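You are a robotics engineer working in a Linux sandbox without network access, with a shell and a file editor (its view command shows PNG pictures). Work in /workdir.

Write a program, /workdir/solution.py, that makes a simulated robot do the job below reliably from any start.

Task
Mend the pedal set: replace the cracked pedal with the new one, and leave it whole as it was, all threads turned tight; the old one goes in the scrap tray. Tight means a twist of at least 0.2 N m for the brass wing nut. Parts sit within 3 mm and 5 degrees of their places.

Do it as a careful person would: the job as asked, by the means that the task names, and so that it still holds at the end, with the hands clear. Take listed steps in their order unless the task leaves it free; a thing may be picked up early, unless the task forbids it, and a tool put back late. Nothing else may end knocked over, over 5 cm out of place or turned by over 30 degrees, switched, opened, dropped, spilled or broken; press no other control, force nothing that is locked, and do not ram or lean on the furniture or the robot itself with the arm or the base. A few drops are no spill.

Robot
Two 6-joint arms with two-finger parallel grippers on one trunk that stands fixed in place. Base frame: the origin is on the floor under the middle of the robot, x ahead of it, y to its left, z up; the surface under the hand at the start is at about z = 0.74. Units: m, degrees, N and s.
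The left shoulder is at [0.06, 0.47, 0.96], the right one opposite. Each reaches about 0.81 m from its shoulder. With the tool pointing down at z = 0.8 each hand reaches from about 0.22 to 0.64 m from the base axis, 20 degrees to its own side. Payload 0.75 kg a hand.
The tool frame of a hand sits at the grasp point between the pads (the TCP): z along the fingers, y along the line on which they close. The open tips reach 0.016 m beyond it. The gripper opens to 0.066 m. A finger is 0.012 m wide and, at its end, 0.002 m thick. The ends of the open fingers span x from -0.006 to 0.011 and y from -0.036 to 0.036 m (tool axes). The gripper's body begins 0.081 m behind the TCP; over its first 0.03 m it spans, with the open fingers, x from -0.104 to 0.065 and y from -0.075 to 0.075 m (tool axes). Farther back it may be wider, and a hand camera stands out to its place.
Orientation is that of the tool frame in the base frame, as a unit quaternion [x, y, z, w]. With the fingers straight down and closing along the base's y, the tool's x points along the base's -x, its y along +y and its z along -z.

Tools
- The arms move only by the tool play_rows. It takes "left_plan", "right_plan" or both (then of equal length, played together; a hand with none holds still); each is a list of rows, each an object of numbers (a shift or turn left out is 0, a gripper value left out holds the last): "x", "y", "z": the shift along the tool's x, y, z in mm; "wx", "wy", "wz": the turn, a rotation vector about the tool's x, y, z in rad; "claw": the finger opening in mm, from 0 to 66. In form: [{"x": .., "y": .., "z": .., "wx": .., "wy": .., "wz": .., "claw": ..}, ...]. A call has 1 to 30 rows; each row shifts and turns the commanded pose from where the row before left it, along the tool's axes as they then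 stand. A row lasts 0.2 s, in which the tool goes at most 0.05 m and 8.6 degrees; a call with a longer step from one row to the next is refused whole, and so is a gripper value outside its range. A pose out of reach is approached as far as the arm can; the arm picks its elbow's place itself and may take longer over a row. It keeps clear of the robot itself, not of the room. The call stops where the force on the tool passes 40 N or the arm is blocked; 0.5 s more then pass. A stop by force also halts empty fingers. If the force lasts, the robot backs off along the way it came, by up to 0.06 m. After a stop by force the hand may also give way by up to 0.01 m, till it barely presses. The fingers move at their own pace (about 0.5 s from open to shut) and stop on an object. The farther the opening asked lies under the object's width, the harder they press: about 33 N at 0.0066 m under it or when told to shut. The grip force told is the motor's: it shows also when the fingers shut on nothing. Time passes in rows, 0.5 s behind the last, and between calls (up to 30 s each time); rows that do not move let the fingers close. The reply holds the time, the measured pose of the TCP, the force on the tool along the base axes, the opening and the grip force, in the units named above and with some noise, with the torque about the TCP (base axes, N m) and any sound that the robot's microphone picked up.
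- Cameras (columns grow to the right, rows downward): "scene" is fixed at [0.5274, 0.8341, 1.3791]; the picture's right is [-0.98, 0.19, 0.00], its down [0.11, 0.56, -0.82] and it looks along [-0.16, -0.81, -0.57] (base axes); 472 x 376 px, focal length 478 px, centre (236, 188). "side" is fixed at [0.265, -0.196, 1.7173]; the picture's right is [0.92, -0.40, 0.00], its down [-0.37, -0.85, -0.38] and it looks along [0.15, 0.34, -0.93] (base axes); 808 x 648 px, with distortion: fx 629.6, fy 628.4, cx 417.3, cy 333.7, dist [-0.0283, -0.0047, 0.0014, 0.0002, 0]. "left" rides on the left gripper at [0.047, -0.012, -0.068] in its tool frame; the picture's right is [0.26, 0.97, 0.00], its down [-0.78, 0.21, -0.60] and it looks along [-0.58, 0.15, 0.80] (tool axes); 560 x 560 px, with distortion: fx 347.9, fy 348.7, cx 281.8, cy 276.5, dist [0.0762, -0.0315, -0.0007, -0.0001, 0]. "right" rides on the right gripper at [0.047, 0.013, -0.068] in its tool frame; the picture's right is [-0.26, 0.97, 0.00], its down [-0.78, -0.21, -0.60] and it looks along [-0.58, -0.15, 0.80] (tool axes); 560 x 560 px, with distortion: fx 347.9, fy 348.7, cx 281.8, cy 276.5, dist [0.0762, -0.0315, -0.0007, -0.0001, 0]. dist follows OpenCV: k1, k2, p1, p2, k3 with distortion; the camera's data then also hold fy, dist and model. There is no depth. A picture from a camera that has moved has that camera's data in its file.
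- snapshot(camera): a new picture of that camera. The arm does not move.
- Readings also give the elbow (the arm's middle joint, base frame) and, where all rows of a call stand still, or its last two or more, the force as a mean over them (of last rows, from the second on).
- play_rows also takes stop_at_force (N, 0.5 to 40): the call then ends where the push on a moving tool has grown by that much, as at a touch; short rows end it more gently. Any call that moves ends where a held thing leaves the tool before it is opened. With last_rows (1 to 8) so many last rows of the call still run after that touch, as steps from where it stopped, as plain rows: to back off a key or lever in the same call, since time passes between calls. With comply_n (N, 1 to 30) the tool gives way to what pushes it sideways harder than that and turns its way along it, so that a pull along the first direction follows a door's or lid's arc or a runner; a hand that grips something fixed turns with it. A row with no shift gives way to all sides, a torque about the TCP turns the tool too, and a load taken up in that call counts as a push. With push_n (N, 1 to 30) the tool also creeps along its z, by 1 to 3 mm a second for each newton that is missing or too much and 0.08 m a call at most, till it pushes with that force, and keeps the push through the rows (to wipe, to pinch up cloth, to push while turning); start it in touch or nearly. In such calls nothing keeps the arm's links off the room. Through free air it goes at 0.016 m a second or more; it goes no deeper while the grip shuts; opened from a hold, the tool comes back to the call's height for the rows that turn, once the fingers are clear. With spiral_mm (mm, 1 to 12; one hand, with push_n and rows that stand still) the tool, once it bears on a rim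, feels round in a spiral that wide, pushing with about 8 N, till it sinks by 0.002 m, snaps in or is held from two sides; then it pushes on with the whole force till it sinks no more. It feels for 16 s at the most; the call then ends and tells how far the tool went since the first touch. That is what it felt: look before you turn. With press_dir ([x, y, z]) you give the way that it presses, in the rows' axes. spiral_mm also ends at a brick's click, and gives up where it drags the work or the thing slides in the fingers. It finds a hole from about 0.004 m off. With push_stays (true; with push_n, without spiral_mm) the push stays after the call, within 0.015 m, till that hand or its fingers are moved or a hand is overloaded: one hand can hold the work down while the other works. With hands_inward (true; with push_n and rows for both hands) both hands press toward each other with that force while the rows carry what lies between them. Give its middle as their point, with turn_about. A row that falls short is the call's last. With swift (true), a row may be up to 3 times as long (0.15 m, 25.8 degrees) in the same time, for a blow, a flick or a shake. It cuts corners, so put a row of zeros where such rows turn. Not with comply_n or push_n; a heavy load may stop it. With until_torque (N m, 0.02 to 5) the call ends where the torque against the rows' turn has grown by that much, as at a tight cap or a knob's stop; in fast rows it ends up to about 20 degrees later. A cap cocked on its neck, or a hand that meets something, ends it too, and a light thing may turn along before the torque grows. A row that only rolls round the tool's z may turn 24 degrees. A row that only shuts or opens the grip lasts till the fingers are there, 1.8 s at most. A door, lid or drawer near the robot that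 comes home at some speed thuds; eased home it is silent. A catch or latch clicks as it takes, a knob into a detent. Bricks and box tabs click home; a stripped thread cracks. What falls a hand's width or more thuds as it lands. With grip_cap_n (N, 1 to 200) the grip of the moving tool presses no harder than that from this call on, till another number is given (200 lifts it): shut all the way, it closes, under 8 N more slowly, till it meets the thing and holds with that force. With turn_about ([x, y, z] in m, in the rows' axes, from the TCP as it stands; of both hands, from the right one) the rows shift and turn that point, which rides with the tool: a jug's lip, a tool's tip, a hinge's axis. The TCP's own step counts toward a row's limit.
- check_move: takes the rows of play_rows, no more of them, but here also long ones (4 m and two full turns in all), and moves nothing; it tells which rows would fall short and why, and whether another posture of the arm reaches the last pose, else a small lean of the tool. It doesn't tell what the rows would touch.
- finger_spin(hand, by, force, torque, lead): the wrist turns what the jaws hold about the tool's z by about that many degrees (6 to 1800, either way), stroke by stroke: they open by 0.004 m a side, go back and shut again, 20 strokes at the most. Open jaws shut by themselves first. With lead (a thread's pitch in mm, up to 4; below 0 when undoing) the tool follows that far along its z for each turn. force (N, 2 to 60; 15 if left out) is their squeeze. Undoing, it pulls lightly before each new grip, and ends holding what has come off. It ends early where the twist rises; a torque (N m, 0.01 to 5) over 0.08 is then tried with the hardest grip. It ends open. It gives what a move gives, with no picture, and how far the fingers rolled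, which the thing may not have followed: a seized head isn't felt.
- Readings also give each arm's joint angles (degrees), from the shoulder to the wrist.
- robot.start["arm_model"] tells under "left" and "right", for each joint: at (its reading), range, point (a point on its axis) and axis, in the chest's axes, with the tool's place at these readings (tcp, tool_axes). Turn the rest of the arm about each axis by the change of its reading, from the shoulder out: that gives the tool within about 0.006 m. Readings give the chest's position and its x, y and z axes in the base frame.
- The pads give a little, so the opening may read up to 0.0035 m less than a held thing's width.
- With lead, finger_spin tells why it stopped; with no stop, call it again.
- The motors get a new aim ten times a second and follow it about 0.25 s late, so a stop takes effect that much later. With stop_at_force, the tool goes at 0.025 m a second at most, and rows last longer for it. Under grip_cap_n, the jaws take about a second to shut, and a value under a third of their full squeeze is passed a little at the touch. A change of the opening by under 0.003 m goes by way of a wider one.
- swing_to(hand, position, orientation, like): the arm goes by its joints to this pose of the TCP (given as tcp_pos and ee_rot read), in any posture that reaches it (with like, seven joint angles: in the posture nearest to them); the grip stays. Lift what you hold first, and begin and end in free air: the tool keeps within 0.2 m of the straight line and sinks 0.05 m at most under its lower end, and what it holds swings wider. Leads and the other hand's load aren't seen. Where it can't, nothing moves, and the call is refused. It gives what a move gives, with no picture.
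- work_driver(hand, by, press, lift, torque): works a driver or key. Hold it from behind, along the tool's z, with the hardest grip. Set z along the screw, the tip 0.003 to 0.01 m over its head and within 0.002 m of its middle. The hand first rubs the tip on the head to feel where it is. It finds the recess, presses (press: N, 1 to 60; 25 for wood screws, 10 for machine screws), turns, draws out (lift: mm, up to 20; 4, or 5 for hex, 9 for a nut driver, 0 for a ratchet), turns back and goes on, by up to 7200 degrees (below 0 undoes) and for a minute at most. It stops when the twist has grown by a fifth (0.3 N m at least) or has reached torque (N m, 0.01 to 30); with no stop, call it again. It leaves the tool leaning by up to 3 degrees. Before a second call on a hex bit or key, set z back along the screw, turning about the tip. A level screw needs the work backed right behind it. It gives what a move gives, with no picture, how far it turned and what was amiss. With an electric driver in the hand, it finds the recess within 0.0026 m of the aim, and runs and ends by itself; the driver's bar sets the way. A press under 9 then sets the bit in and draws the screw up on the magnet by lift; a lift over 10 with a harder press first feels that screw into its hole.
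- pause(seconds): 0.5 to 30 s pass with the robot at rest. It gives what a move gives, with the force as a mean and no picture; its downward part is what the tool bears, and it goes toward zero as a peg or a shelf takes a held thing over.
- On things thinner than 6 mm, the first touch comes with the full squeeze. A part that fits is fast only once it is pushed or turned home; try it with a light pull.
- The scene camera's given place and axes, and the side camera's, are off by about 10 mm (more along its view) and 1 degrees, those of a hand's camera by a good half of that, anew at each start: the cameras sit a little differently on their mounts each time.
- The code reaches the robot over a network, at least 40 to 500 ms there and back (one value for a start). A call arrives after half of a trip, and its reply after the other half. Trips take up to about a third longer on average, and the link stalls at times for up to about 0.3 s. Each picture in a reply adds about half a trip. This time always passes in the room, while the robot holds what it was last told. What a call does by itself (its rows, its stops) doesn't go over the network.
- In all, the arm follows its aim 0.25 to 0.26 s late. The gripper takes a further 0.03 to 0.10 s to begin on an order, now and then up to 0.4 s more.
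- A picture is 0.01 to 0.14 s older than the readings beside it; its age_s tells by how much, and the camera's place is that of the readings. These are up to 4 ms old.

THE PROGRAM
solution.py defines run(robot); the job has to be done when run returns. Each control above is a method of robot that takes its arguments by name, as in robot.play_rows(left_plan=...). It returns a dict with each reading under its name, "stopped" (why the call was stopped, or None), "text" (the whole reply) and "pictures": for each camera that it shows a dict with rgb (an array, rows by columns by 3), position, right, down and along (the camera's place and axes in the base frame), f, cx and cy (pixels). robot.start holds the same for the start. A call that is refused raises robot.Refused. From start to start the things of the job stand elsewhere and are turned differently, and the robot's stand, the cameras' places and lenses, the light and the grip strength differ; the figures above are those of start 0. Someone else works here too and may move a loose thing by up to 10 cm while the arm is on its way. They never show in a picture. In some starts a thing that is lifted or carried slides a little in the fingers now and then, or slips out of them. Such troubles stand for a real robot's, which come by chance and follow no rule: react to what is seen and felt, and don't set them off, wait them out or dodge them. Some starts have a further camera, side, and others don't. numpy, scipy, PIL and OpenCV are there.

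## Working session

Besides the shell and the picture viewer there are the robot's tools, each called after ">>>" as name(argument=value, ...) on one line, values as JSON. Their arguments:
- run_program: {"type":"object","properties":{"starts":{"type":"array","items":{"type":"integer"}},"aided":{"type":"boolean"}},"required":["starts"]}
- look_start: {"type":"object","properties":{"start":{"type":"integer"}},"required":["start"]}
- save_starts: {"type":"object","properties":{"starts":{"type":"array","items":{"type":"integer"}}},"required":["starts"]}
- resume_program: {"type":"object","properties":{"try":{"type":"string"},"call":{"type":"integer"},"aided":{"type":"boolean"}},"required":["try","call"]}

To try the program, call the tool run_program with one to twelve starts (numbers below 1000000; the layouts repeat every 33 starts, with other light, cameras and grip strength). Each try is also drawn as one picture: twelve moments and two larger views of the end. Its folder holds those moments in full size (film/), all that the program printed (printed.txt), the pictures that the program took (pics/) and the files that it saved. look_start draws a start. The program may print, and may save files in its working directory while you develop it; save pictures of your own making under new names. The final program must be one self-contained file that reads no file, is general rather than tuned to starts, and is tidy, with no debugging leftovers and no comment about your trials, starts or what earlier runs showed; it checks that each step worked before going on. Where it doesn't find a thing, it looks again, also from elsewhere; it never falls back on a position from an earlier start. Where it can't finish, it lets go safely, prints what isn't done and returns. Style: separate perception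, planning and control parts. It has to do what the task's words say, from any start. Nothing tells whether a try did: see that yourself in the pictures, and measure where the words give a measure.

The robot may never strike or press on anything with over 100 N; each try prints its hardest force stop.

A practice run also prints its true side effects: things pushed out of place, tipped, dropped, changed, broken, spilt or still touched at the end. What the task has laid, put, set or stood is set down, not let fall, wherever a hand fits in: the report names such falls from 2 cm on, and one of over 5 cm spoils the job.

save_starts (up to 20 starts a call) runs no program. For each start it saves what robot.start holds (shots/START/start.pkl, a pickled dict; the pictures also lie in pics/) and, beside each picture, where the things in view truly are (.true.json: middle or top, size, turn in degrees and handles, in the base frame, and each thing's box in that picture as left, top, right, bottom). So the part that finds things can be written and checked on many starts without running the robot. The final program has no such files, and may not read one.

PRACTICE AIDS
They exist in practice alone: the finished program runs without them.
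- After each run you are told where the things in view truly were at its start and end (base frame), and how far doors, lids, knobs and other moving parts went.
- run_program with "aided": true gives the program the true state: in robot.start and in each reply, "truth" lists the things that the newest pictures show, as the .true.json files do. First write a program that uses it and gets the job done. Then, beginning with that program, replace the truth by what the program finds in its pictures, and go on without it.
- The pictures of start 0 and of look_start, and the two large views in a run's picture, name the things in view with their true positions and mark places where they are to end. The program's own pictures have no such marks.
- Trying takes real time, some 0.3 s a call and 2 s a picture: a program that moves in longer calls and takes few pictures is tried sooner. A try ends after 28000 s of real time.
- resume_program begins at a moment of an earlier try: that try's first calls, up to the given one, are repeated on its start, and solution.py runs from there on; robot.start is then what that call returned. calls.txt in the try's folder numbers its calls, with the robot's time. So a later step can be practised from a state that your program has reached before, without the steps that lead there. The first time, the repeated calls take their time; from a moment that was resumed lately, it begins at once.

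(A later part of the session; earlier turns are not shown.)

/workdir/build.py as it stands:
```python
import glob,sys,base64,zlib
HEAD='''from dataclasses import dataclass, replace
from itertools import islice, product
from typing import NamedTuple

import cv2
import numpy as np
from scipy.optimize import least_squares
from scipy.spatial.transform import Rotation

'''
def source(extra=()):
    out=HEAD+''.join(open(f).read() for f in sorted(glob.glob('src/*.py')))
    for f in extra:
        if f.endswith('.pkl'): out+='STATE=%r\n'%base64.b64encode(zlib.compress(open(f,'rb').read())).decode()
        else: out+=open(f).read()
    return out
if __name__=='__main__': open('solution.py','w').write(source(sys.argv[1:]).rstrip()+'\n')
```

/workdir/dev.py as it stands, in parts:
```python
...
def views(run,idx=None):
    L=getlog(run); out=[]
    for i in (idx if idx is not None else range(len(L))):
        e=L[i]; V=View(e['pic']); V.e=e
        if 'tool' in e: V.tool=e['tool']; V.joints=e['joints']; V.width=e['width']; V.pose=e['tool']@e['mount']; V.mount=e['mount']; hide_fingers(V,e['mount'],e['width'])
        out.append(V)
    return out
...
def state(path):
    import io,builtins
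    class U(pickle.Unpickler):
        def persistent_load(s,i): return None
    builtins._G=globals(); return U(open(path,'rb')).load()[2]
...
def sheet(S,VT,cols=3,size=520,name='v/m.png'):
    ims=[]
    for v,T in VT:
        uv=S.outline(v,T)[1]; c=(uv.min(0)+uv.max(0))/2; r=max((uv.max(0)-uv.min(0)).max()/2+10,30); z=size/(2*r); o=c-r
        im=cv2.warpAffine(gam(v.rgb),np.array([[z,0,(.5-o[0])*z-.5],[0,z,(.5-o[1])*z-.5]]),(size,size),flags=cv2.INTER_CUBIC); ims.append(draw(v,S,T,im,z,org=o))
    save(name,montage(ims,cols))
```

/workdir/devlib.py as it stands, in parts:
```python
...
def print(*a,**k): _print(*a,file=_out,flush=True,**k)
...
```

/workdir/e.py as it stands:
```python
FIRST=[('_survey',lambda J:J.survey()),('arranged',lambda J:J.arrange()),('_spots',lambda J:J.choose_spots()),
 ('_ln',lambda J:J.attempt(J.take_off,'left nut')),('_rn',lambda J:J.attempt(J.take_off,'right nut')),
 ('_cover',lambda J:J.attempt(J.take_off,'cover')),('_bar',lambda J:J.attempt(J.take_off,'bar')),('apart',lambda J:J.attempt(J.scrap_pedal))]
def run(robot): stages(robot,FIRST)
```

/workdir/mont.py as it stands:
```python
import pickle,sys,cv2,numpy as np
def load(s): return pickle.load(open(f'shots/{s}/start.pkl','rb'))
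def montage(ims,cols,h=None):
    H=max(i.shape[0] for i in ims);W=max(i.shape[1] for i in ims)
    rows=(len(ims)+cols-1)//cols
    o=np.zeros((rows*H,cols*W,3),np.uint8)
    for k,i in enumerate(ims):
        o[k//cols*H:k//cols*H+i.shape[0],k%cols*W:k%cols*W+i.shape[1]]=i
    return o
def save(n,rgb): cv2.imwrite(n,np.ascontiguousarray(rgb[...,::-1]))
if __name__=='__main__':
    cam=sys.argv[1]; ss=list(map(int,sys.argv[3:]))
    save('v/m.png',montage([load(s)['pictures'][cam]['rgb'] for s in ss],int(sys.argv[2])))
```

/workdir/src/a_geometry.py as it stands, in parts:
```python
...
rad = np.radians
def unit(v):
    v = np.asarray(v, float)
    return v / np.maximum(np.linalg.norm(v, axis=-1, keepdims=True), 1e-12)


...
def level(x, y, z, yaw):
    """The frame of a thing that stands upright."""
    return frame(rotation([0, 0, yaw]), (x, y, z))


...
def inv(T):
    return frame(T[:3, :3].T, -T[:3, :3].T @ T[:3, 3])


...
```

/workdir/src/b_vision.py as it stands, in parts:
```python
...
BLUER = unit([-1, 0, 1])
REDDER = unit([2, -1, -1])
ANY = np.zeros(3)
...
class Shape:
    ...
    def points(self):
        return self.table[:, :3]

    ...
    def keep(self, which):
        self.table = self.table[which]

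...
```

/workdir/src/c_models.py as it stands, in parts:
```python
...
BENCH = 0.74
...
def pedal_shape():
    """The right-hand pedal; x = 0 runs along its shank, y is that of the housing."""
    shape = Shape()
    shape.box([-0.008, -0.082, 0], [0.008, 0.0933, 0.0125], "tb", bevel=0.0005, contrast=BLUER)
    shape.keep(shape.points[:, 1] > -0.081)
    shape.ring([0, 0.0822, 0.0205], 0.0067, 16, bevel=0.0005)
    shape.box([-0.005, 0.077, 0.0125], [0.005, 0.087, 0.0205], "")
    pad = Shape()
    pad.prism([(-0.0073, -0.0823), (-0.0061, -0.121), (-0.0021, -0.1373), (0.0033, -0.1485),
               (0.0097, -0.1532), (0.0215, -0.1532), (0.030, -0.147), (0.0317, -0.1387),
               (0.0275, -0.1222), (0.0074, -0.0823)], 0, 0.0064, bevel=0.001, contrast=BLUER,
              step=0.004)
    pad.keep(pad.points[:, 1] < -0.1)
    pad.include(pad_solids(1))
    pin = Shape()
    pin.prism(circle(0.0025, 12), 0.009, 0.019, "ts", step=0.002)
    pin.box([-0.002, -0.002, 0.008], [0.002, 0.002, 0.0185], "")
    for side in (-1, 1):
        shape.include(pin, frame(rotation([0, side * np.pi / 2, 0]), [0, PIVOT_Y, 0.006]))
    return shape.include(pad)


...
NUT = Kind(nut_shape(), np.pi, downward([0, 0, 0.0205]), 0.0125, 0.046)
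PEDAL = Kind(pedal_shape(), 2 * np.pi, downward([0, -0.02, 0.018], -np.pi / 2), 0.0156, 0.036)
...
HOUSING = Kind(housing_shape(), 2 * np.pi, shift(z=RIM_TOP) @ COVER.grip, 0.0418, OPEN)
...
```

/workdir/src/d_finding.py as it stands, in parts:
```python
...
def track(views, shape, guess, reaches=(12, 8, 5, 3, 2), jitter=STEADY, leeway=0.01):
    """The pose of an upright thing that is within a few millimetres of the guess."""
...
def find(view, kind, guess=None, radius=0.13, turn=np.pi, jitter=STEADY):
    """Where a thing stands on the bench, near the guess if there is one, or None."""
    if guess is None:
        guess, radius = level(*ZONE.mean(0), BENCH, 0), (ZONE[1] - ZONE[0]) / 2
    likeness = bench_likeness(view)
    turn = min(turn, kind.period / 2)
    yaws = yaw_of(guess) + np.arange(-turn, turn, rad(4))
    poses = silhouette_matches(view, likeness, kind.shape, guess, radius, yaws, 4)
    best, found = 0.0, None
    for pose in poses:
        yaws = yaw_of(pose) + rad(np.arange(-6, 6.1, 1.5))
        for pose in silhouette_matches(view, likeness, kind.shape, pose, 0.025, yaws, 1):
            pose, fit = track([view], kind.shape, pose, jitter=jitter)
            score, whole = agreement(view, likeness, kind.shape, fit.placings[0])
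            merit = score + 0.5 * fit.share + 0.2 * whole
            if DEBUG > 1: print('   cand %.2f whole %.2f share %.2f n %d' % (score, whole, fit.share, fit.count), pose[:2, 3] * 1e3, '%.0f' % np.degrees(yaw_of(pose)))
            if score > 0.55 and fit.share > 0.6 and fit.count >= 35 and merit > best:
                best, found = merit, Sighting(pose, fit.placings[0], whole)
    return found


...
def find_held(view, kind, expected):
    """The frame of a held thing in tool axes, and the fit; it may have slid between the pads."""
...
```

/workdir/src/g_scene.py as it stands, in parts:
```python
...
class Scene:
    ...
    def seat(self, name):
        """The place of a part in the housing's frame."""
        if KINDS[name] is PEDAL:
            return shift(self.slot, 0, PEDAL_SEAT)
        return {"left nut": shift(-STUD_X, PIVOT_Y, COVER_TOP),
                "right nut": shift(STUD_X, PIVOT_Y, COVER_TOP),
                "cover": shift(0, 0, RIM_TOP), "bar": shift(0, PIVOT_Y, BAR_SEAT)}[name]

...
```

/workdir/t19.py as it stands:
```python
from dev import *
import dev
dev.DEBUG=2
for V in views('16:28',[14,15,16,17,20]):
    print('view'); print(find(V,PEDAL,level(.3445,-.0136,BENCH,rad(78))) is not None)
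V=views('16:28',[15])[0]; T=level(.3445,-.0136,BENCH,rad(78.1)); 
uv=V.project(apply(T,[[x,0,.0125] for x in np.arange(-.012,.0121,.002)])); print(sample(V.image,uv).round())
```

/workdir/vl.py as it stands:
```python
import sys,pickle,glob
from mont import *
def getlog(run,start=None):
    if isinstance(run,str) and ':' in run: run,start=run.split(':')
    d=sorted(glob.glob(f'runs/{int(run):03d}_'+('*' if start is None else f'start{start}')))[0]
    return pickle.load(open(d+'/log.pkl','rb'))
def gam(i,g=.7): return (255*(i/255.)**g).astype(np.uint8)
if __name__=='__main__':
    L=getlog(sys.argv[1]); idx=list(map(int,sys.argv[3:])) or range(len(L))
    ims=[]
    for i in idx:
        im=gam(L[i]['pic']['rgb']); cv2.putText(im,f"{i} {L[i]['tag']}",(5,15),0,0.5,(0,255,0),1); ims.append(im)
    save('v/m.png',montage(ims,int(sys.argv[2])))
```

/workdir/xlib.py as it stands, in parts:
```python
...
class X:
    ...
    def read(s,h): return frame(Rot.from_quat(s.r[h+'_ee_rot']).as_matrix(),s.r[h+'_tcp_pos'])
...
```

```bash
cd /workdir && cat t17.py | head -40; python3 - <<'EOF'
def sub(f,a,b,n=1):
    s=open(f).read(); assert s.count(a)>=1,(f,a); open(f,'w').write(s.replace(a,b) if n==0 else s.replace(a,b,n))
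sub('src/b_vision.py',"REDDER = ","LESS_GOLDEN = unit([-1, -0.2, 0.55])\nREDDER = ")
sub('src/c_models.py','''"tb", bevel=0.0005, contrast=BLUER)
    shape.keep(shape.points[:, 1] > -0.081)''','''"tb", bevel=0.0005,
              contrast=LESS_GOLDEN)
    shape.keep(shape.points[:, 1] > -0.081)''')
sub('src/c_models.py','''bevel=0.001, contrast=BLUER,
              step=0.004)''','''bevel=0.001, step=0.004,
              contrast=LESS_GOLDEN)''')
EOF
python3 t19.py
```

```text
from dev import *
import time
def truth(s):
    th={}
    for f in glob.glob(f'shots/{s}/pics/*.true.json'):
        for t in json.load(open(f))['things']: th[t['name']]=t
    o={}
    t=th.get('housing cover'); o['H']=level(*t['centre'][:2],.74,rad(t['yaw']))
    t=th['new pedal']; o['P']=level(*t['centre'][:2],.74,rad(t['yaw']))@shift(-.0065,.03)
    t=th['brass scrap']; o['T']=level(*t['top'][:2],.74,rad(t['yaw']+90))
    return o
import dev; 
if __name__=='__main__':
  for s in range(33):
    st=load(s); tr=truth(s); out=[]
    for h,n,K in (('left','H',HOUSING),('right','T',TRAY),('right','P',PEDAL)):
        V=View(st['pictures'][h]); M,f=find_mount(h,[V],.066); V.pose=V.pose@inv(camera_mount(h))@M; hide_fingers(V,M,.066); t0=time.time()
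        T=find(V,K,jitter=SHAKY); wh=T and T.whole; T=T and T.pose
        out.append(n+(' none' if T is None else ' %s %.0f'%(np.round((T[:2,3]-tr[n][:2,3])*1e3),np.degrees(wrap(yaw_of(T)-yaw_of(tr[n]),K.period)))+' w%.2f'%wh))
    print(s,' | '.join(out),'%.1fs'%(time.time()-t0))
view
   cand 0.89 whole 1.00 share 0.59 n 86 [346.932 -12.272] 77
   cand 0.54 whole 1.00 share 0.23 n 33 [390.567 -20.02 ] -101
   cand 0.50 whole 1.00 share 0.39 n 56 [311.904  -4.375] -103
   cand 0.46 whole 1.00 share 0.26 n 37 [292.28    0.116] 77
False
view
   cand 0.79 whole 1.00 share 0.61 n 86 [344.656 -12.737] 78
   cand 0.51 whole 1.00 share 0.32 n 46 [396.283 -23.135] -101
   cand 0.43 whole 1.00 share 0.51 n 73 [312.889  -6.127] -102
   cand 0.42 whole 1.00 share 0.30 n 42 [290.738  -2.17 ] 77
True
view
   cand 0.78 whole 1.00 share 0.70 n 100 [347.066 -12.69 ] 78
   cand 0.47 whole 1.00 share 0.33 n 47 [399.624 -22.286] -101
   cand 0.42 whole 1.00 share 0.55 n 77 [312.035  -4.864] -103
   cand 0.38 whole 1.00 share 0.36 n 51 [291.827  -0.366] 77
True
view
   cand 0.74 whole 1.00 share 0.88 n 128 [342.317 -11.767] 78
   cand 0.41 whole 1.00 share 0.35 n 49 [398.883 -22.948] -102
   cand 0.46 whole 0.71 share 0.73 n 87 [311.924  -5.343] -102
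   cand 0.51 whole 1.00 share 0.43 n 63 [319.064  -7.048] 78
True
view
   cand 0.90 whole 1.00 share 0.87 n 119 [344.078 -13.297] 78
   cand 0.41 whole 1.00 share 0.35 n 48 [401.892 -15.884] -101
   cand 0.45 whole 0.92 share 0.35 n 44 [339.075  -8.296] -106
   cand 0.47 whole 1.00 share 0.31 n 42 [395.16  -21.087] 83
True
[[ 99.  97.  91.]
 [102.  97.  85.]
 [120. 107.  83.]
 [226. 218. 201.]
 [255. 254. 253.]
 [255. 255. 255.]
 [255. 255. 255.]
 [255. 255. 255.]
 [255. 255. 255.]
 [249. 246. 237.]
 [153. 139. 107.]
 [ 94.  83.  60.]
 [ 89.  84.  74.]]
```

```bash
cd /workdir && cat > t19.py <<'EOF'
from dev import *
import dev
VT=[]
for V in views('16:28',[14,15,16]):
    T,f=track([V],PEDAL.shape,level(.3455,-.0126,BENCH,rad(78))); VT.append((V,f.placings[0])); print(f.share)
sheet(PEDAL.shape,VT,3,760)
EOF
python3 t19.py
```

```text
0.5862068965517241
0.6214285714285714
0.6690140845070423
```

View /workdir/v/m.png

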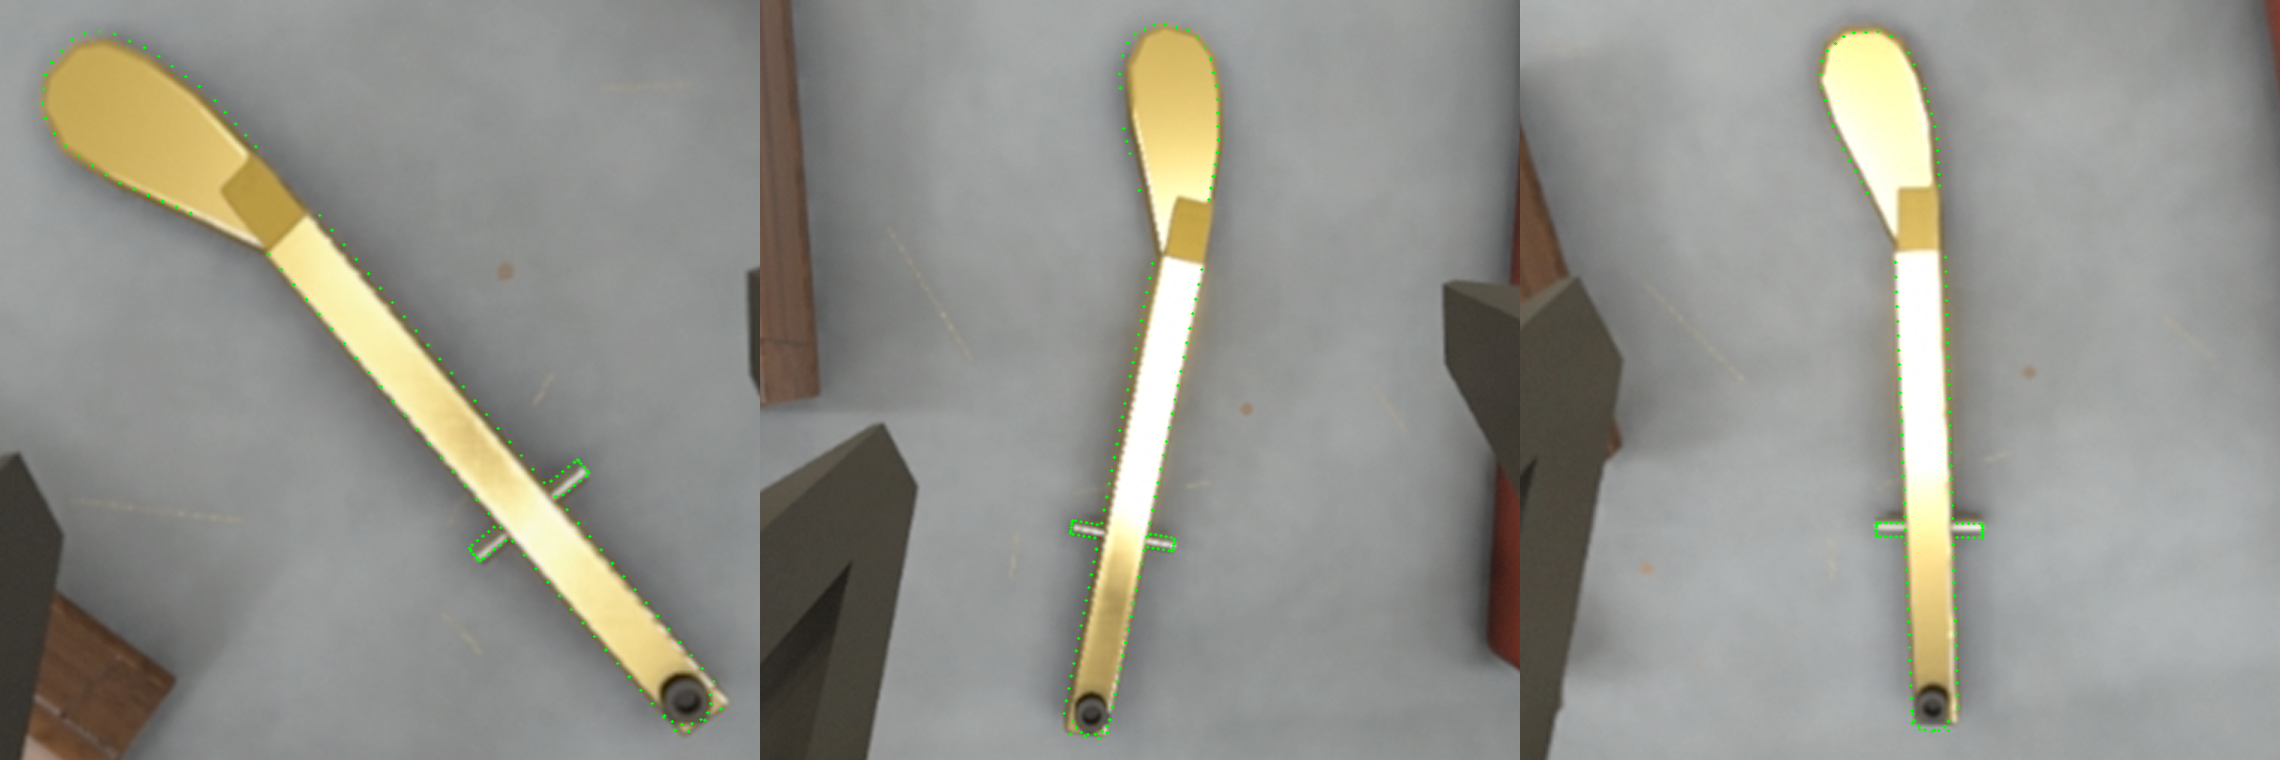

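```bash
cd /workdir && cat > ed.py <<'EOF'
def sub(f,a,b,n=1):
    s=open(f).read(); assert s.count(a)>=1,(f,a); open(f,'w').write(s.replace(a,b) if n==0 else s.replace(a,b,n))
def between(f,a,b,new):
    s=open(f).read(); i=s.index(a); j=s.index(b,i+1) if b else len(s); open(f,'w').write(s[:i]+new+s[j:])
EOF
python3 - <<'EOF'
from ed import *
sub('src/d_finding.py',"            if score > 0.55 and fit.share > 0.6 and fit.count >= 35 and merit > best:","            sure = score > 0.55 and fit.share > max(0.4, 1.2 - score) and fit.count >= 35\n            if sure and merit > best:")
EOF
python3 build.py devlib.py e.py
```

```text
(no output)
```

>>> run_program(starts=[28,0], aided=true)

```text
start 28: the program ran to its end; ended at 697 s after 501 calls; force stops 0; side effects: none; picture: runs/017_start28/film.png
truly, at the start (base frame, m): pedal housing middle [0.453, 0.217, 0.783], turned -91.0 degrees; left pedal middle [0.424, 0.284, 0.779], turned -91.0 degrees; middle pedal middle [0.423, 0.217, 0.779], turned -91.0 degrees; new pedal middle [0.381, -0.015, 0.75], turned 78.0 degrees; housing cover middle [0.453, 0.217, 0.815], turned -91.0 degrees; brass wing nut middle [0.472, 0.309, 0.822], turned -91.0 degrees; brass wing nut middle [0.47, 0.125, 0.822], turned -91.0 degrees; cracked pedal middle [0.422, 0.151, 0.779], turned -91.0 degrees; brass scrap top [0.427, -0.202, 0.744], turned -90.0 degrees; felt hammer head middle [0.339, 0.565, 0.779], turned -90.0 degrees; scrap tray middle [0.427, -0.202, 0.754], turned -90.0 degrees; hammer rest rail middle [0.432, 0.492, 0.748], turned -1.0 degrees; felt hammer head middle [0.339, 0.597, 0.779], turned -90.0 degrees; felt hammer head middle [0.339, 0.629, 0.779], turned -90.0 degrees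; felt hammer head middle [0.339, 0.661, 0.779], turned -90.0 degrees; head rack middle [0.335, 0.645, 0.761], turned -90.0 degrees
truly, at the end (base frame, m): pedal housing middle [0.349, 0.068, 0.783], turned -91.0 degrees; left pedal middle [0.321, 0.135, 0.779], turned -91.0 degrees; middle pedal middle [0.32, 0.069, 0.779], turned -91.0 degrees; new pedal middle [0.407, -0.098, 0.75], turned 79.0 degrees; keeper bar middle [0.388, 0.399, 0.746], turned 180.0 degrees; housing cover middle [0.408, 0.287, 0.759], turned 180.0 degrees; brass wing nut middle [0.462, 0.192, 0.749], turned -23.0 degrees; brass wing nut middle [0.283, -0.125, 0.749], turned -112.0 degrees; cracked pedal middle [0.428, -0.201, 0.754], turned -90.0 degrees; brass scrap top [0.427, -0.202, 0.744], turned -90.0 degrees; scrap tray middle [0.427, -0.202, 0.754], turned -90.0 degrees; white mailer left inner wall middle [0.355, -0.393, 0.741], turned to 0.0 degrees (shut 90.0, open 0.0); felt hammer head middle [0.339, 0.565, 0.779], turned -90.0 degrees; felt hammer head middle [0.339, 0.597, 0.779], turned -90.0 degrees; white mailer left wall top middle [0.355, -0.425, 0.741], turned to 0.0 degrees (shut 90.0, open 0.0); felt hammer head middle [0.339, 0.629, 0.779], turned -90.0 degrees
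truly, parts that move: white mailer left outer wall turns from 90 (shut) to 0 (open) degrees: -0 at the start, -0 to -0 on the way, -0 at the end; white mailer left wall top turns from 90 (shut) to 0 (open) degrees: 0 at the start, 0 to 0 on the way, 0 at the end; white mailer left inner wall turns from 90 (shut) to 0 (open) degrees: 0 at the start, 0 to 0 on the way, 0 at the end; white mailer front wall turns from 90 (shut) to 0 (open) degrees: 0 at the start, 0 to 0 on the way, 0 at the end; white mailer left back ear turns from 90 (shut) to 0 (open) degrees: 0 at the start, 0 to 0 on the way, 0 at the end; white mailer back wall turns from 90 (shut) to 0 (open) degrees: -0 at the start, -0 to -0 on the way, -0 at the end; white mailer left front ear turns from 90 (shut) to 0 (open) degrees: -0 at the start, -0 to -0 on the way, -0 at the end
done 501 t 697

start 0: the program ran to its end; ended at 292 s after 197 calls; force stops 1, the hardest at 40 N; side effects: none; picture: runs/017_start0/film.png
truly, at the start (base frame, m): pedal housing middle [0.452, 0.285, 0.783], turned -80.0 degrees; left pedal middle [0.411, 0.345, 0.779], turned -80.0 degrees; middle pedal middle [0.423, 0.28, 0.779], turned -80.0 degrees; new pedal middle [0.591, 0.002, 0.75], turned 20.0 degrees; housing cover middle [0.452, 0.285, 0.815], turned -80.0 degrees; brass wing nut middle [0.454, 0.379, 0.822], turned -80.0 degrees; brass wing nut middle [0.487, 0.198, 0.822], turned -80.0 degrees; cracked pedal middle [0.435, 0.215, 0.779], turned -80.0 degrees; brass scrap top [0.427, -0.202, 0.744], turned -90.0 degrees; felt hammer head middle [0.339, 0.565, 0.779], turned -90.0 degrees; felt hammer head middle [0.339, 0.597, 0.779], turned -90.0 degrees; hammer rest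 rail middle [0.432, 0.492, 0.748], turned -1.0 degrees; felt hammer head middle [0.339, 0.629, 0.779], turned -90.0 degrees; felt hammer head middle [0.339, 0.661, 0.779], turned -90.0 degrees; head rack middle [0.335, 0.645, 0.761], turned -90.0 degrees; felt hammer head middle [0.339, 0.693, 0.779], turned -90.0 degrees
truly, at the end (base frame, m): pedal housing middle [0.36, 0.079, 0.783], turned -89.0 degrees; left pedal middle [0.329, 0.146, 0.779], turned -89.0 degrees; middle pedal middle [0.33, 0.079, 0.779], turned -89.0 degrees; new pedal middle [0.519, 0.008, 0.75], turned -18.0 degrees; housing cover middle [0.36, 0.079, 0.815], turned -89.0 degrees; brass wing nut middle [0.376, 0.172, 0.822], turned -89.0 degrees; brass wing nut middle [0.379, -0.012, 0.822], turned -89.0 degrees; cracked pedal middle [0.331, 0.013, 0.779], turned -89.0 degrees; brass scrap top [0.427, -0.202, 0.744], turned -90.0 degrees; scrap tray middle [0.427, -0.202, 0.754], turned -90.0 degrees; felt hammer head middle [0.339, 0.565, 0.779], turned -90.0 degrees; felt hammer head middle [0.339, 0.597, 0.779], turned -90.0 degrees; felt hammer head middle [0.339, 0.629, 0.779], turned -90.0 degrees; hammer rest rail middle [0.432, 0.492, 0.748], turned -1.0 degrees; felt hammer head middle [0.339, 0.661, 0.779], turned -90.0 degrees; head rack middle [0.335, 0.645, 0.761], turned -90.0 degrees
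truly, parts that move: white mailer left front ear turns from 90 (shut) to 0 (open) degrees: -0 at the start, -0 to -0 on the way, -0 at the end; white mailer left outer wall turns from 90 (shut) to 0 (open) degrees: -0 at the start, -0 to -0 on the way, -0 at the end; white mailer left wall top turns from 90 (shut) to 0 (open) degrees: 0 at the start, 0 to 0 on the way, 0 at the end; white mailer left inner wall turns from 90 (shut) to 0 (open) degrees: 0 at the start, 0 to 0 on the way, 0 at the end; white mailer front wall turns from 90 (shut) to 0 (open) degrees: 0 at the start, 0 to 0 on the way, 0 at the end; white mailer left back ear turns from 90 (shut) to 0 (open) degrees: 0 at the start, 0 to 0 on the way, 0 at the end
FAILED arranged 197 Stuck('the fingers did not get the new pedal')
```

```bash
cd /workdir && cat runs/017_start28/trace.txt | cut -c1-170; echo; grep -v '   slide' runs/017_start0/trace.txt | cut -c1-170 | head -70
```

```text
== _survey call 0 t 0 cpu 1
 seek housing True (array([450.99, 217.02]), '-89.1', '0.88')
  offsets 6 [ 0.   -0.   -0.05 -1.65  0.62 -1.98] [-0.   -0.06  0.13 -1.78  0.4  -1.3 ] [0.01 0.06 0.09 0.04 0.05 0.09] [0.89 0.97 0.99 0.87 0.94 0.96]
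 seek tray True (array([ 433.25, -199.1 ]), '-2.6', '1.00')
  offsets 6 [-0.   -0.09 -0.06  0.42  1.21 -3.4 ] [-0.   -0.3   0.34  0.11  1.12 -3.83] [0.01 0.08 0.11 0.07 0.08 0.13] [0.95 1.   1.   0.67 1.   1.  ]
 seek new pedal True (array([348.08, -14.52]), '78.6', '1.00')
== arranged call 32 t 63 cpu 8
 stage to [ 0.37 -0.1 ] 80.0 [0.   0.   0.   0.   0.   3.14]
  recheck new pedal [ -1.35   2.66 -10.12]
  reach new pedal [-0.42 -0.29 -0.26 -1.47 -0.36 -2.3 ]
  width 0.0158
  held new pedal share 0.89 n 66 [-1.47 -0.39  0.96  2.29  2.13 -4.75] [ 0.56  0.2   0.48 10.12  2.71  0.75]
  held new pedal share 0.95 n 70 [ 0.19  0.09 -0.26  1.47  1.54  1.29] [0.54 0.2  0.47 9.76 2.79 0.81]
  lay new pedal [ 1.66 -1.33 -3.74  4.15  6.9   1.09] [-7.9 -7.2  0.3]
 seek new pedal True (array([ 372.22, -101.19]), '79.8', '1.00')
 route gap 0.024 11
  track share 0.94 n 106 [ 0.26 -0.12  0.34] [0.31 0.33 1.41]
  reach housing [-0.35  1.53 -0.64 -6.14  0.07 -1.44]
  width 0.0417
   slide [ 18.14  12.29  -0.02  -8.5   19.18 -25.97] [-6.8 13.6  0.4] [ 2.18  0.04 -0.07  1.35 -0.17  0.02]
   slide [ 2.14  4.66 -0.23 -6.62  3.66 -5.38] [-3.  15.9  2.8] [ 2.59 -0.11  0.23  1.83 -0.24 -0.08]
   slide [ 1.07  2.08 -0.4  -1.14 -0.59 -2.19] [-1.9 14.3  3.7] [ 2.84 -0.11  0.29  1.86 -0.26  0.04]
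   slide [-0.24 -0.67 -0.29 -0.8  -2.56 -0.18] [-0.2 14.8  1.5] [ 2.8   0.04  0.07  1.86 -0.05  0.01]
  slid housing [-0.34 -0.66 -0.29  0.61 -1.14 -0.24] [-2.  16.3  3.1] 0.0417
 seek housing True (array([354.29,  71.98]), '-90.1', '0.86')
 seek housing True (array([348.71,  69.96]), '-89.6', '0.68')
  offsets 6 [-0.   -0.03  0.01  0.32  1.03 -3.27] [ 0.   -0.06  0.    0.29  1.23 -3.4 ] [0.01 0.07 0.12 0.04 0.06 0.09] [0.81 0.93 0.95 0.87 0.91 0.9 ]
CHECKPOINT arranged call 99
== _spots call 99 t 154 cpu 13
 seek housing True (array([354.84,  71.66]), '-90.0', '0.97')
 spot cover [0.41 0.29] 180.0
 spot bar [0.38 0.4 ] 180.0
 spot left nut [0.46 0.2 ] 180.0
 spot right nut [ 0.28 -0.12] -90.0
== _ln call 109 t 181 cpu 14
  track share 0.72 n 102 [-0.62 -0.97 -3.57] [0.36 0.38 1.48]
  reach left nut [-0.66 -0.16 -0.31  3.22 -2.97 -1.66]
  pull 15 [-0.87 -0.07  3.69] [ 0.3  0.6 -5.6]
  pull 18 [ 0.64 -1.08  8.77] [ 5.1 -3.6 -4.9]
  held left nut share 0.48 n 30 [-0.42 -0.05  0.98 -4.63 95.44  0.32] [ 0.37  0.17  0.64 10.74 11.01  5.79]
  held left nut share 0.55 n 34 [-0.99  0.22  0.1   9.43 56.58 17.54] [0.34 0.15 0.58 9.79 7.89 6.33]
  lay left nut [ 0.34 -0.5  -0.73 -2.45 -0.98  0.54] [-0.1 -0.4  6.4]
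== _rn call 257 t 378 cpu 15
  track share 0.81 n 39 [ 1.98 -7.52  4.92] [0.34 0.34 2.13]
  reach right nut [-0.25  0.61  0.74  0.84  2.34  1.67]
  pull 15 [-0.19 -0.21  2.72] [ 1.8  3.5 -6.8]
  pull 18 [0.69 0.3  9.68] [ 3.1  4.7 -4.5]
  held right nut share 0.61 n 40 [ -1.56  -0.12   3.38   0.83 109.62   3.42] [0.32 0.11 0.54 7.38 9.57 4.52]
  held right nut share 0.54 n 35 [  0.9    0.1    0.01  -6.36 -40.66  11.11] [ 0.42  0.16  0.62  8.95 12.47  6.92]
  lay right nut [ 0.55  0.41  0.61 -4.05 -3.68  6.79] [-2.   0.   5.8]
== _cover call 422 t 588 cpu 16
  track share 0.94 n 113 [ -0.92   5.81 -16.32] [0.33 0.34 1.49]
  reach cover [ 1.16 -0.91  0.06  2.27  3.09  1.86]
  width 0.0418
  held cover share 0.73 n 68 [-0.33 -0.03 -0.72 -0.49 -7.09 -0.68] [0.04 0.03 0.07 1.05 1.09 1.01]
  held cover share 0.86 n 80 [ 0.06 -0.   -0.02 -1.91  0.93  0.38] [0.04 0.03 0.07 1.11 0.72 0.89]
  lay cover [ 0.7   0.83 -0.62 -0.22  2.3   1.64] [ 0.7 -0.4  0.1]
== _bar call 448 t 621 cpu 17
  track share 0.84 n 204 [-0.37 -0.57 -0.05] [0.32 0.34 1.29]
  reach bar [ 0.78 -0.28  0.65  3.37  0.39  0.1 ]
  width 0.0228
  held bar share 0.97 n 83 [-1.01 -0.   -0.4   1.79  0.71  0.09] [ 0.55  0.07  0.17 10.11  2.17  0.52]
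  held bar share 0.93 n 79 [-0.49  0.06  0.26 -0.65  0.21 -0.61] [0.58 0.07 0.18 9.95 2.14 0.54]
  lay bar [ 1.94  0.72 -0.73 -1.01  4.37  0.55] [-6.1  1.4  3.5]
== apart call 472 t 652 cpu 17
 seek tray True (array([ 422.04, -199.86]), '0.3', '0.87')
 seek housing True (array([344.34,  69.28]), '-90.8', '0.87')
  track share 0.68 n 83 [ 0.73  0.04 -0.47] [0.34 0.34 1.44]
  reach old pedal [-0.06  0.42  0.73  1.8  -1.36 -2.42]
  width 0.0158
  held old pedal share 0.61 n 50 [ 0.51  0.1  -1.07  1.91 -0.03 -0.31] [0.04 0.12 0.2  8.12 1.72 0.86]
  held old pedal share 0.41 n 34 [ -0.68  -0.1   -1.07   4.52 -10.93   4.06] [ 0.05  0.14  0.22 13.15  2.34  2.91]
  lay old pedal [ 0.7   0.62 -2.24 -1.99  2.49 -1.4 ] [-5.1 -2.5  7.2]
CHECKPOINT apart call 501

== _survey call 0 t 0 cpu 1
 seek housing False (array([454.84, 285.03]), '-80.0', '0.75')
 seek housing True (array([450.94, 285.69]), '-80.2', '0.83')
  offsets 6 [ 0.   -0.06 -0.19  4.23 -0.01 -1.13] [-0.    0.04 -0.34  4.35  0.08 -1.2 ] [0.01 0.06 0.08 0.04 0.05 0.09] [0.91 0.89 0.94 0.97 0.93 0.89]
 seek tray False (array([ 422.45, -208.06]), '0.1', '0.82')
 seek tray True (array([ 425.95, -211.63]), '-0.0', '1.00')
  offsets 6 [-0.    0.02 -0.13 -0.23 -2.35  0.03] [-0.    0.14 -0.19 -0.44 -2.4  -0.28] [0.01 0.08 0.11 0.06 0.07 0.14] [0.93 0.95 0.9  0.77 1.   1.  ]
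 seek new pedal True (array([585.98,  26.84]), '20.0', '1.00')
== arranged call 37 t 69 cpu 9
 route gap 0.0319628 14
  track share 0.95 n 106 [ 0.21 -0.06  1.47] [0.32 0.33 1.46]
  reach housing [-0.05  0.8  -0.49 -6.62 -4.47 -0.59]
  width 0.0418
  slid housing [-1.8  -3.62  2.46  3.39 -1.53 -0.31] [  7.3  -7.7 -20.1] 0.0417
 seek housing True (array([351.31,  69.04]), '-90.5', '0.93')
 seek housing True (array([370.15,  79.99]), '-88.8', '0.90')
  offsets 6 [-0.   -0.02 -0.11 -0.45 -2.41  0.05] [ 0.   -0.04 -0.1  -0.46 -2.34  0.12] [0.01 0.09 0.15 0.04 0.07 0.09] [0.88 0.95 0.95 0.93 0.96 0.88]
 draw left [ 0.06  0.   -0.    0.   -0.52  0.  ] [0.53 0.01] -0.04904256190753663
  recheck new pedal [-22.67  -9.76 -24.72]
  reach new pedal [-0.64 -0.03 -0.4   3.38 -1.51 -0.18]
  width 0.0155
  slid new pedal [ 0.17 -0.72  0.52  2.83  5.82  0.53] [-0.8  2.7 -2.3] 0.0155
 seek new pedal True (array([545.24,  22.  ]), '1.6', '1.00')
 draw left [ 0.06  0.   -0.    0.   -0.52  0.  ] [0.51 0.02] -18.365359787884298
  recheck new pedal [-19.8   -8.09 -15.05]
  reach new pedal [ -1.54   2.47  -1.69 -10.94   0.94   5.88]
  width 0.0155
  slid new pedal [ 1.01  0.29 -0.95 -5.83 -1.97  5.51] [17.1 -9.1 -1.1] 0.0154
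 seek new pedal True (array([523.27,  29.22]), '-16.3', '1.00')
 draw right [-0.09 -0.    0.    0.    0.    0.  ] [0.5  0.01] -16.275467256201914
 seek new pedal True (array([524.7 ,  30.45]), '-16.6', '0.99')
  reach new pedal [ 0.94 -0.65  1.31 -2.5   7.97  2.22]
  width 0.0252
again: the fingers did not get the new pedal
 draw right [-0.09 -0.    0.    0.    0.    0.  ] [0.5  0.01] -16.5631528707305
 seek new pedal True (array([522.85,  29.96]), '-20.2', '1.00')
again: the new pedal was not where it had been
 draw right [-0.09  0.   -0.    0.27 -0.    3.13] [ 0.5  -0.01] -40.21759913189077
  recheck new pedal [ 0.14  0.46 -6.37]
  reach new pedal [ -4.88  -2.75  -7.91   8.42 -14.19   0.93]
  width 0.0
again: the fingers did not get the new pedal
 draw right [-0.09  0.   -0.    0.27 -0.    3.13] [ 0.5  -0.01] -40.582366876216796
  recheck new pedal [2.88 0.52 1.61]
  reach new pedal [ -6.14  -2.87  -7.66  14.62 -19.46  -2.46]
  width 0.0001
  [180] stopped in row 1 (right hand): the force on the tool passed its limit at 40 N (the readings are from after the stop); the commanded pose is now the measured one
again: the fingers did not get the new pedal
 draw right [-0.09 -0.    0.    0.    0.    3.14] [0.49 0.01] -20.48999590095571
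  recheck new pedal [ 2.57  7.45 19.38]
  [194] right hand out of reach, approached as far as the arm can: row 2 (row 2: joint 2 at its end (1 is at the shoulder); short by 0.004 m and 1.0 degrees)
  reach new pedal [ -3.02  -1.75  -7.8   11.5  -16.34   0.65]
  width 0.0002
again: the fingers did not get the new pedal
Traceback (most recent call last):
  File "solution.py", line 1744, in stages
    print('==',name,'call',R.n,'t %.0f'%R.last['t'],'cpu %.0f'%time.process_time()); R.tag=name; f(J)
                                                                                                 ~^^^
  File "solution.py", line 1750, in <lambda>
    FIRST=[('_survey',lambda J:J.survey()),('arranged',lambda J:J.arrange()),('_spots',lambda J:J.choose_spots()),
                                                                ~~~~~~~~~^^
  File "solution.py", line 1635, in arrange
    self.attempt(self.fetch_pedal, "new pedal", [self.scene.poses["housing"]])
    ~~~~~~~~~~~~^^^^^^^^^^^^^^^^^^^^^^^^^^^^^^^^^^^^^^^^^^^^^^^^^^^^^^^^^^^^^^
  File "solution.py", line 1543, in attempt
    raise Stuck(reason)
<run_path>.Stuck: the fingers did not get the new pedal
```

```bash
cd /workdir && cat > t19.py <<'EOF'
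from dev import *
L=getlog('17:28'); print([(i,e['tag'],e['cam'][0],round(e['width']*1e3)) for i,e in enumerate(L) if i>28])
VT=[]
for V in views('17:28',[i for i,e in enumerate(L) if e['tag'] in('_ln','_rn')]):
    if V.width<.02:
        T,f=find_held(V,NUT,inv(NUT.grip)); VT.append((V,f.placings[0])); print(f.share,f.x*1e3)
    else:
        J=state('runs/017_start28/state_arranged.pkl'); n='left nut' if V.e['tag']=='_ln' else 'right nut'
        H,_=track([V],HOUSING.shape,J.scene.poses['housing'],(20,12,8,5,3,2)); VT.append((V,inv(V.pose)@H@J.scene.seat(n)))
sheet(NUT.shape,VT,3,600)
EOF
python3 t19.py
```

```text
[(29, '_spots', 'l', 66), (30, '_spots', 'l', 66), (31, '_ln', 'l', 46), (32, '_ln', 'l', 12), (33, '_ln', 'l', 12), (34, '_rn', 'r', 46), (35, '_rn', 'r', 12), (36, '_rn', 'r', 12), (37, '_cover', 'l', 66), (38, '_cover', 'l', 42), (39, '_cover', 'l', 42), (40, '_bar', 'l', 44), (41, '_bar', 'l', 23), (42, '_bar', 'l', 23), (43, 'apart', 'r', 46), (44, 'apart', 'r', 46), (45, 'apart', 'r', 36), (46, 'apart', 'r', 16), (47, 'apart', 'r', 16)]
0.47619047619047616 [-0.424 -0.049  0.978 -4.631 95.437  0.322]
0.5161290322580645 [ -1.269  -0.001   1.684  -0.276 118.142   7.853]
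0.6060606060606061 [ -1.565  -0.116   3.381   0.828 109.616   3.424]
0.3939393939393939 [-0.027 -0.168  1.247  3.858 87.271 11.788]
```

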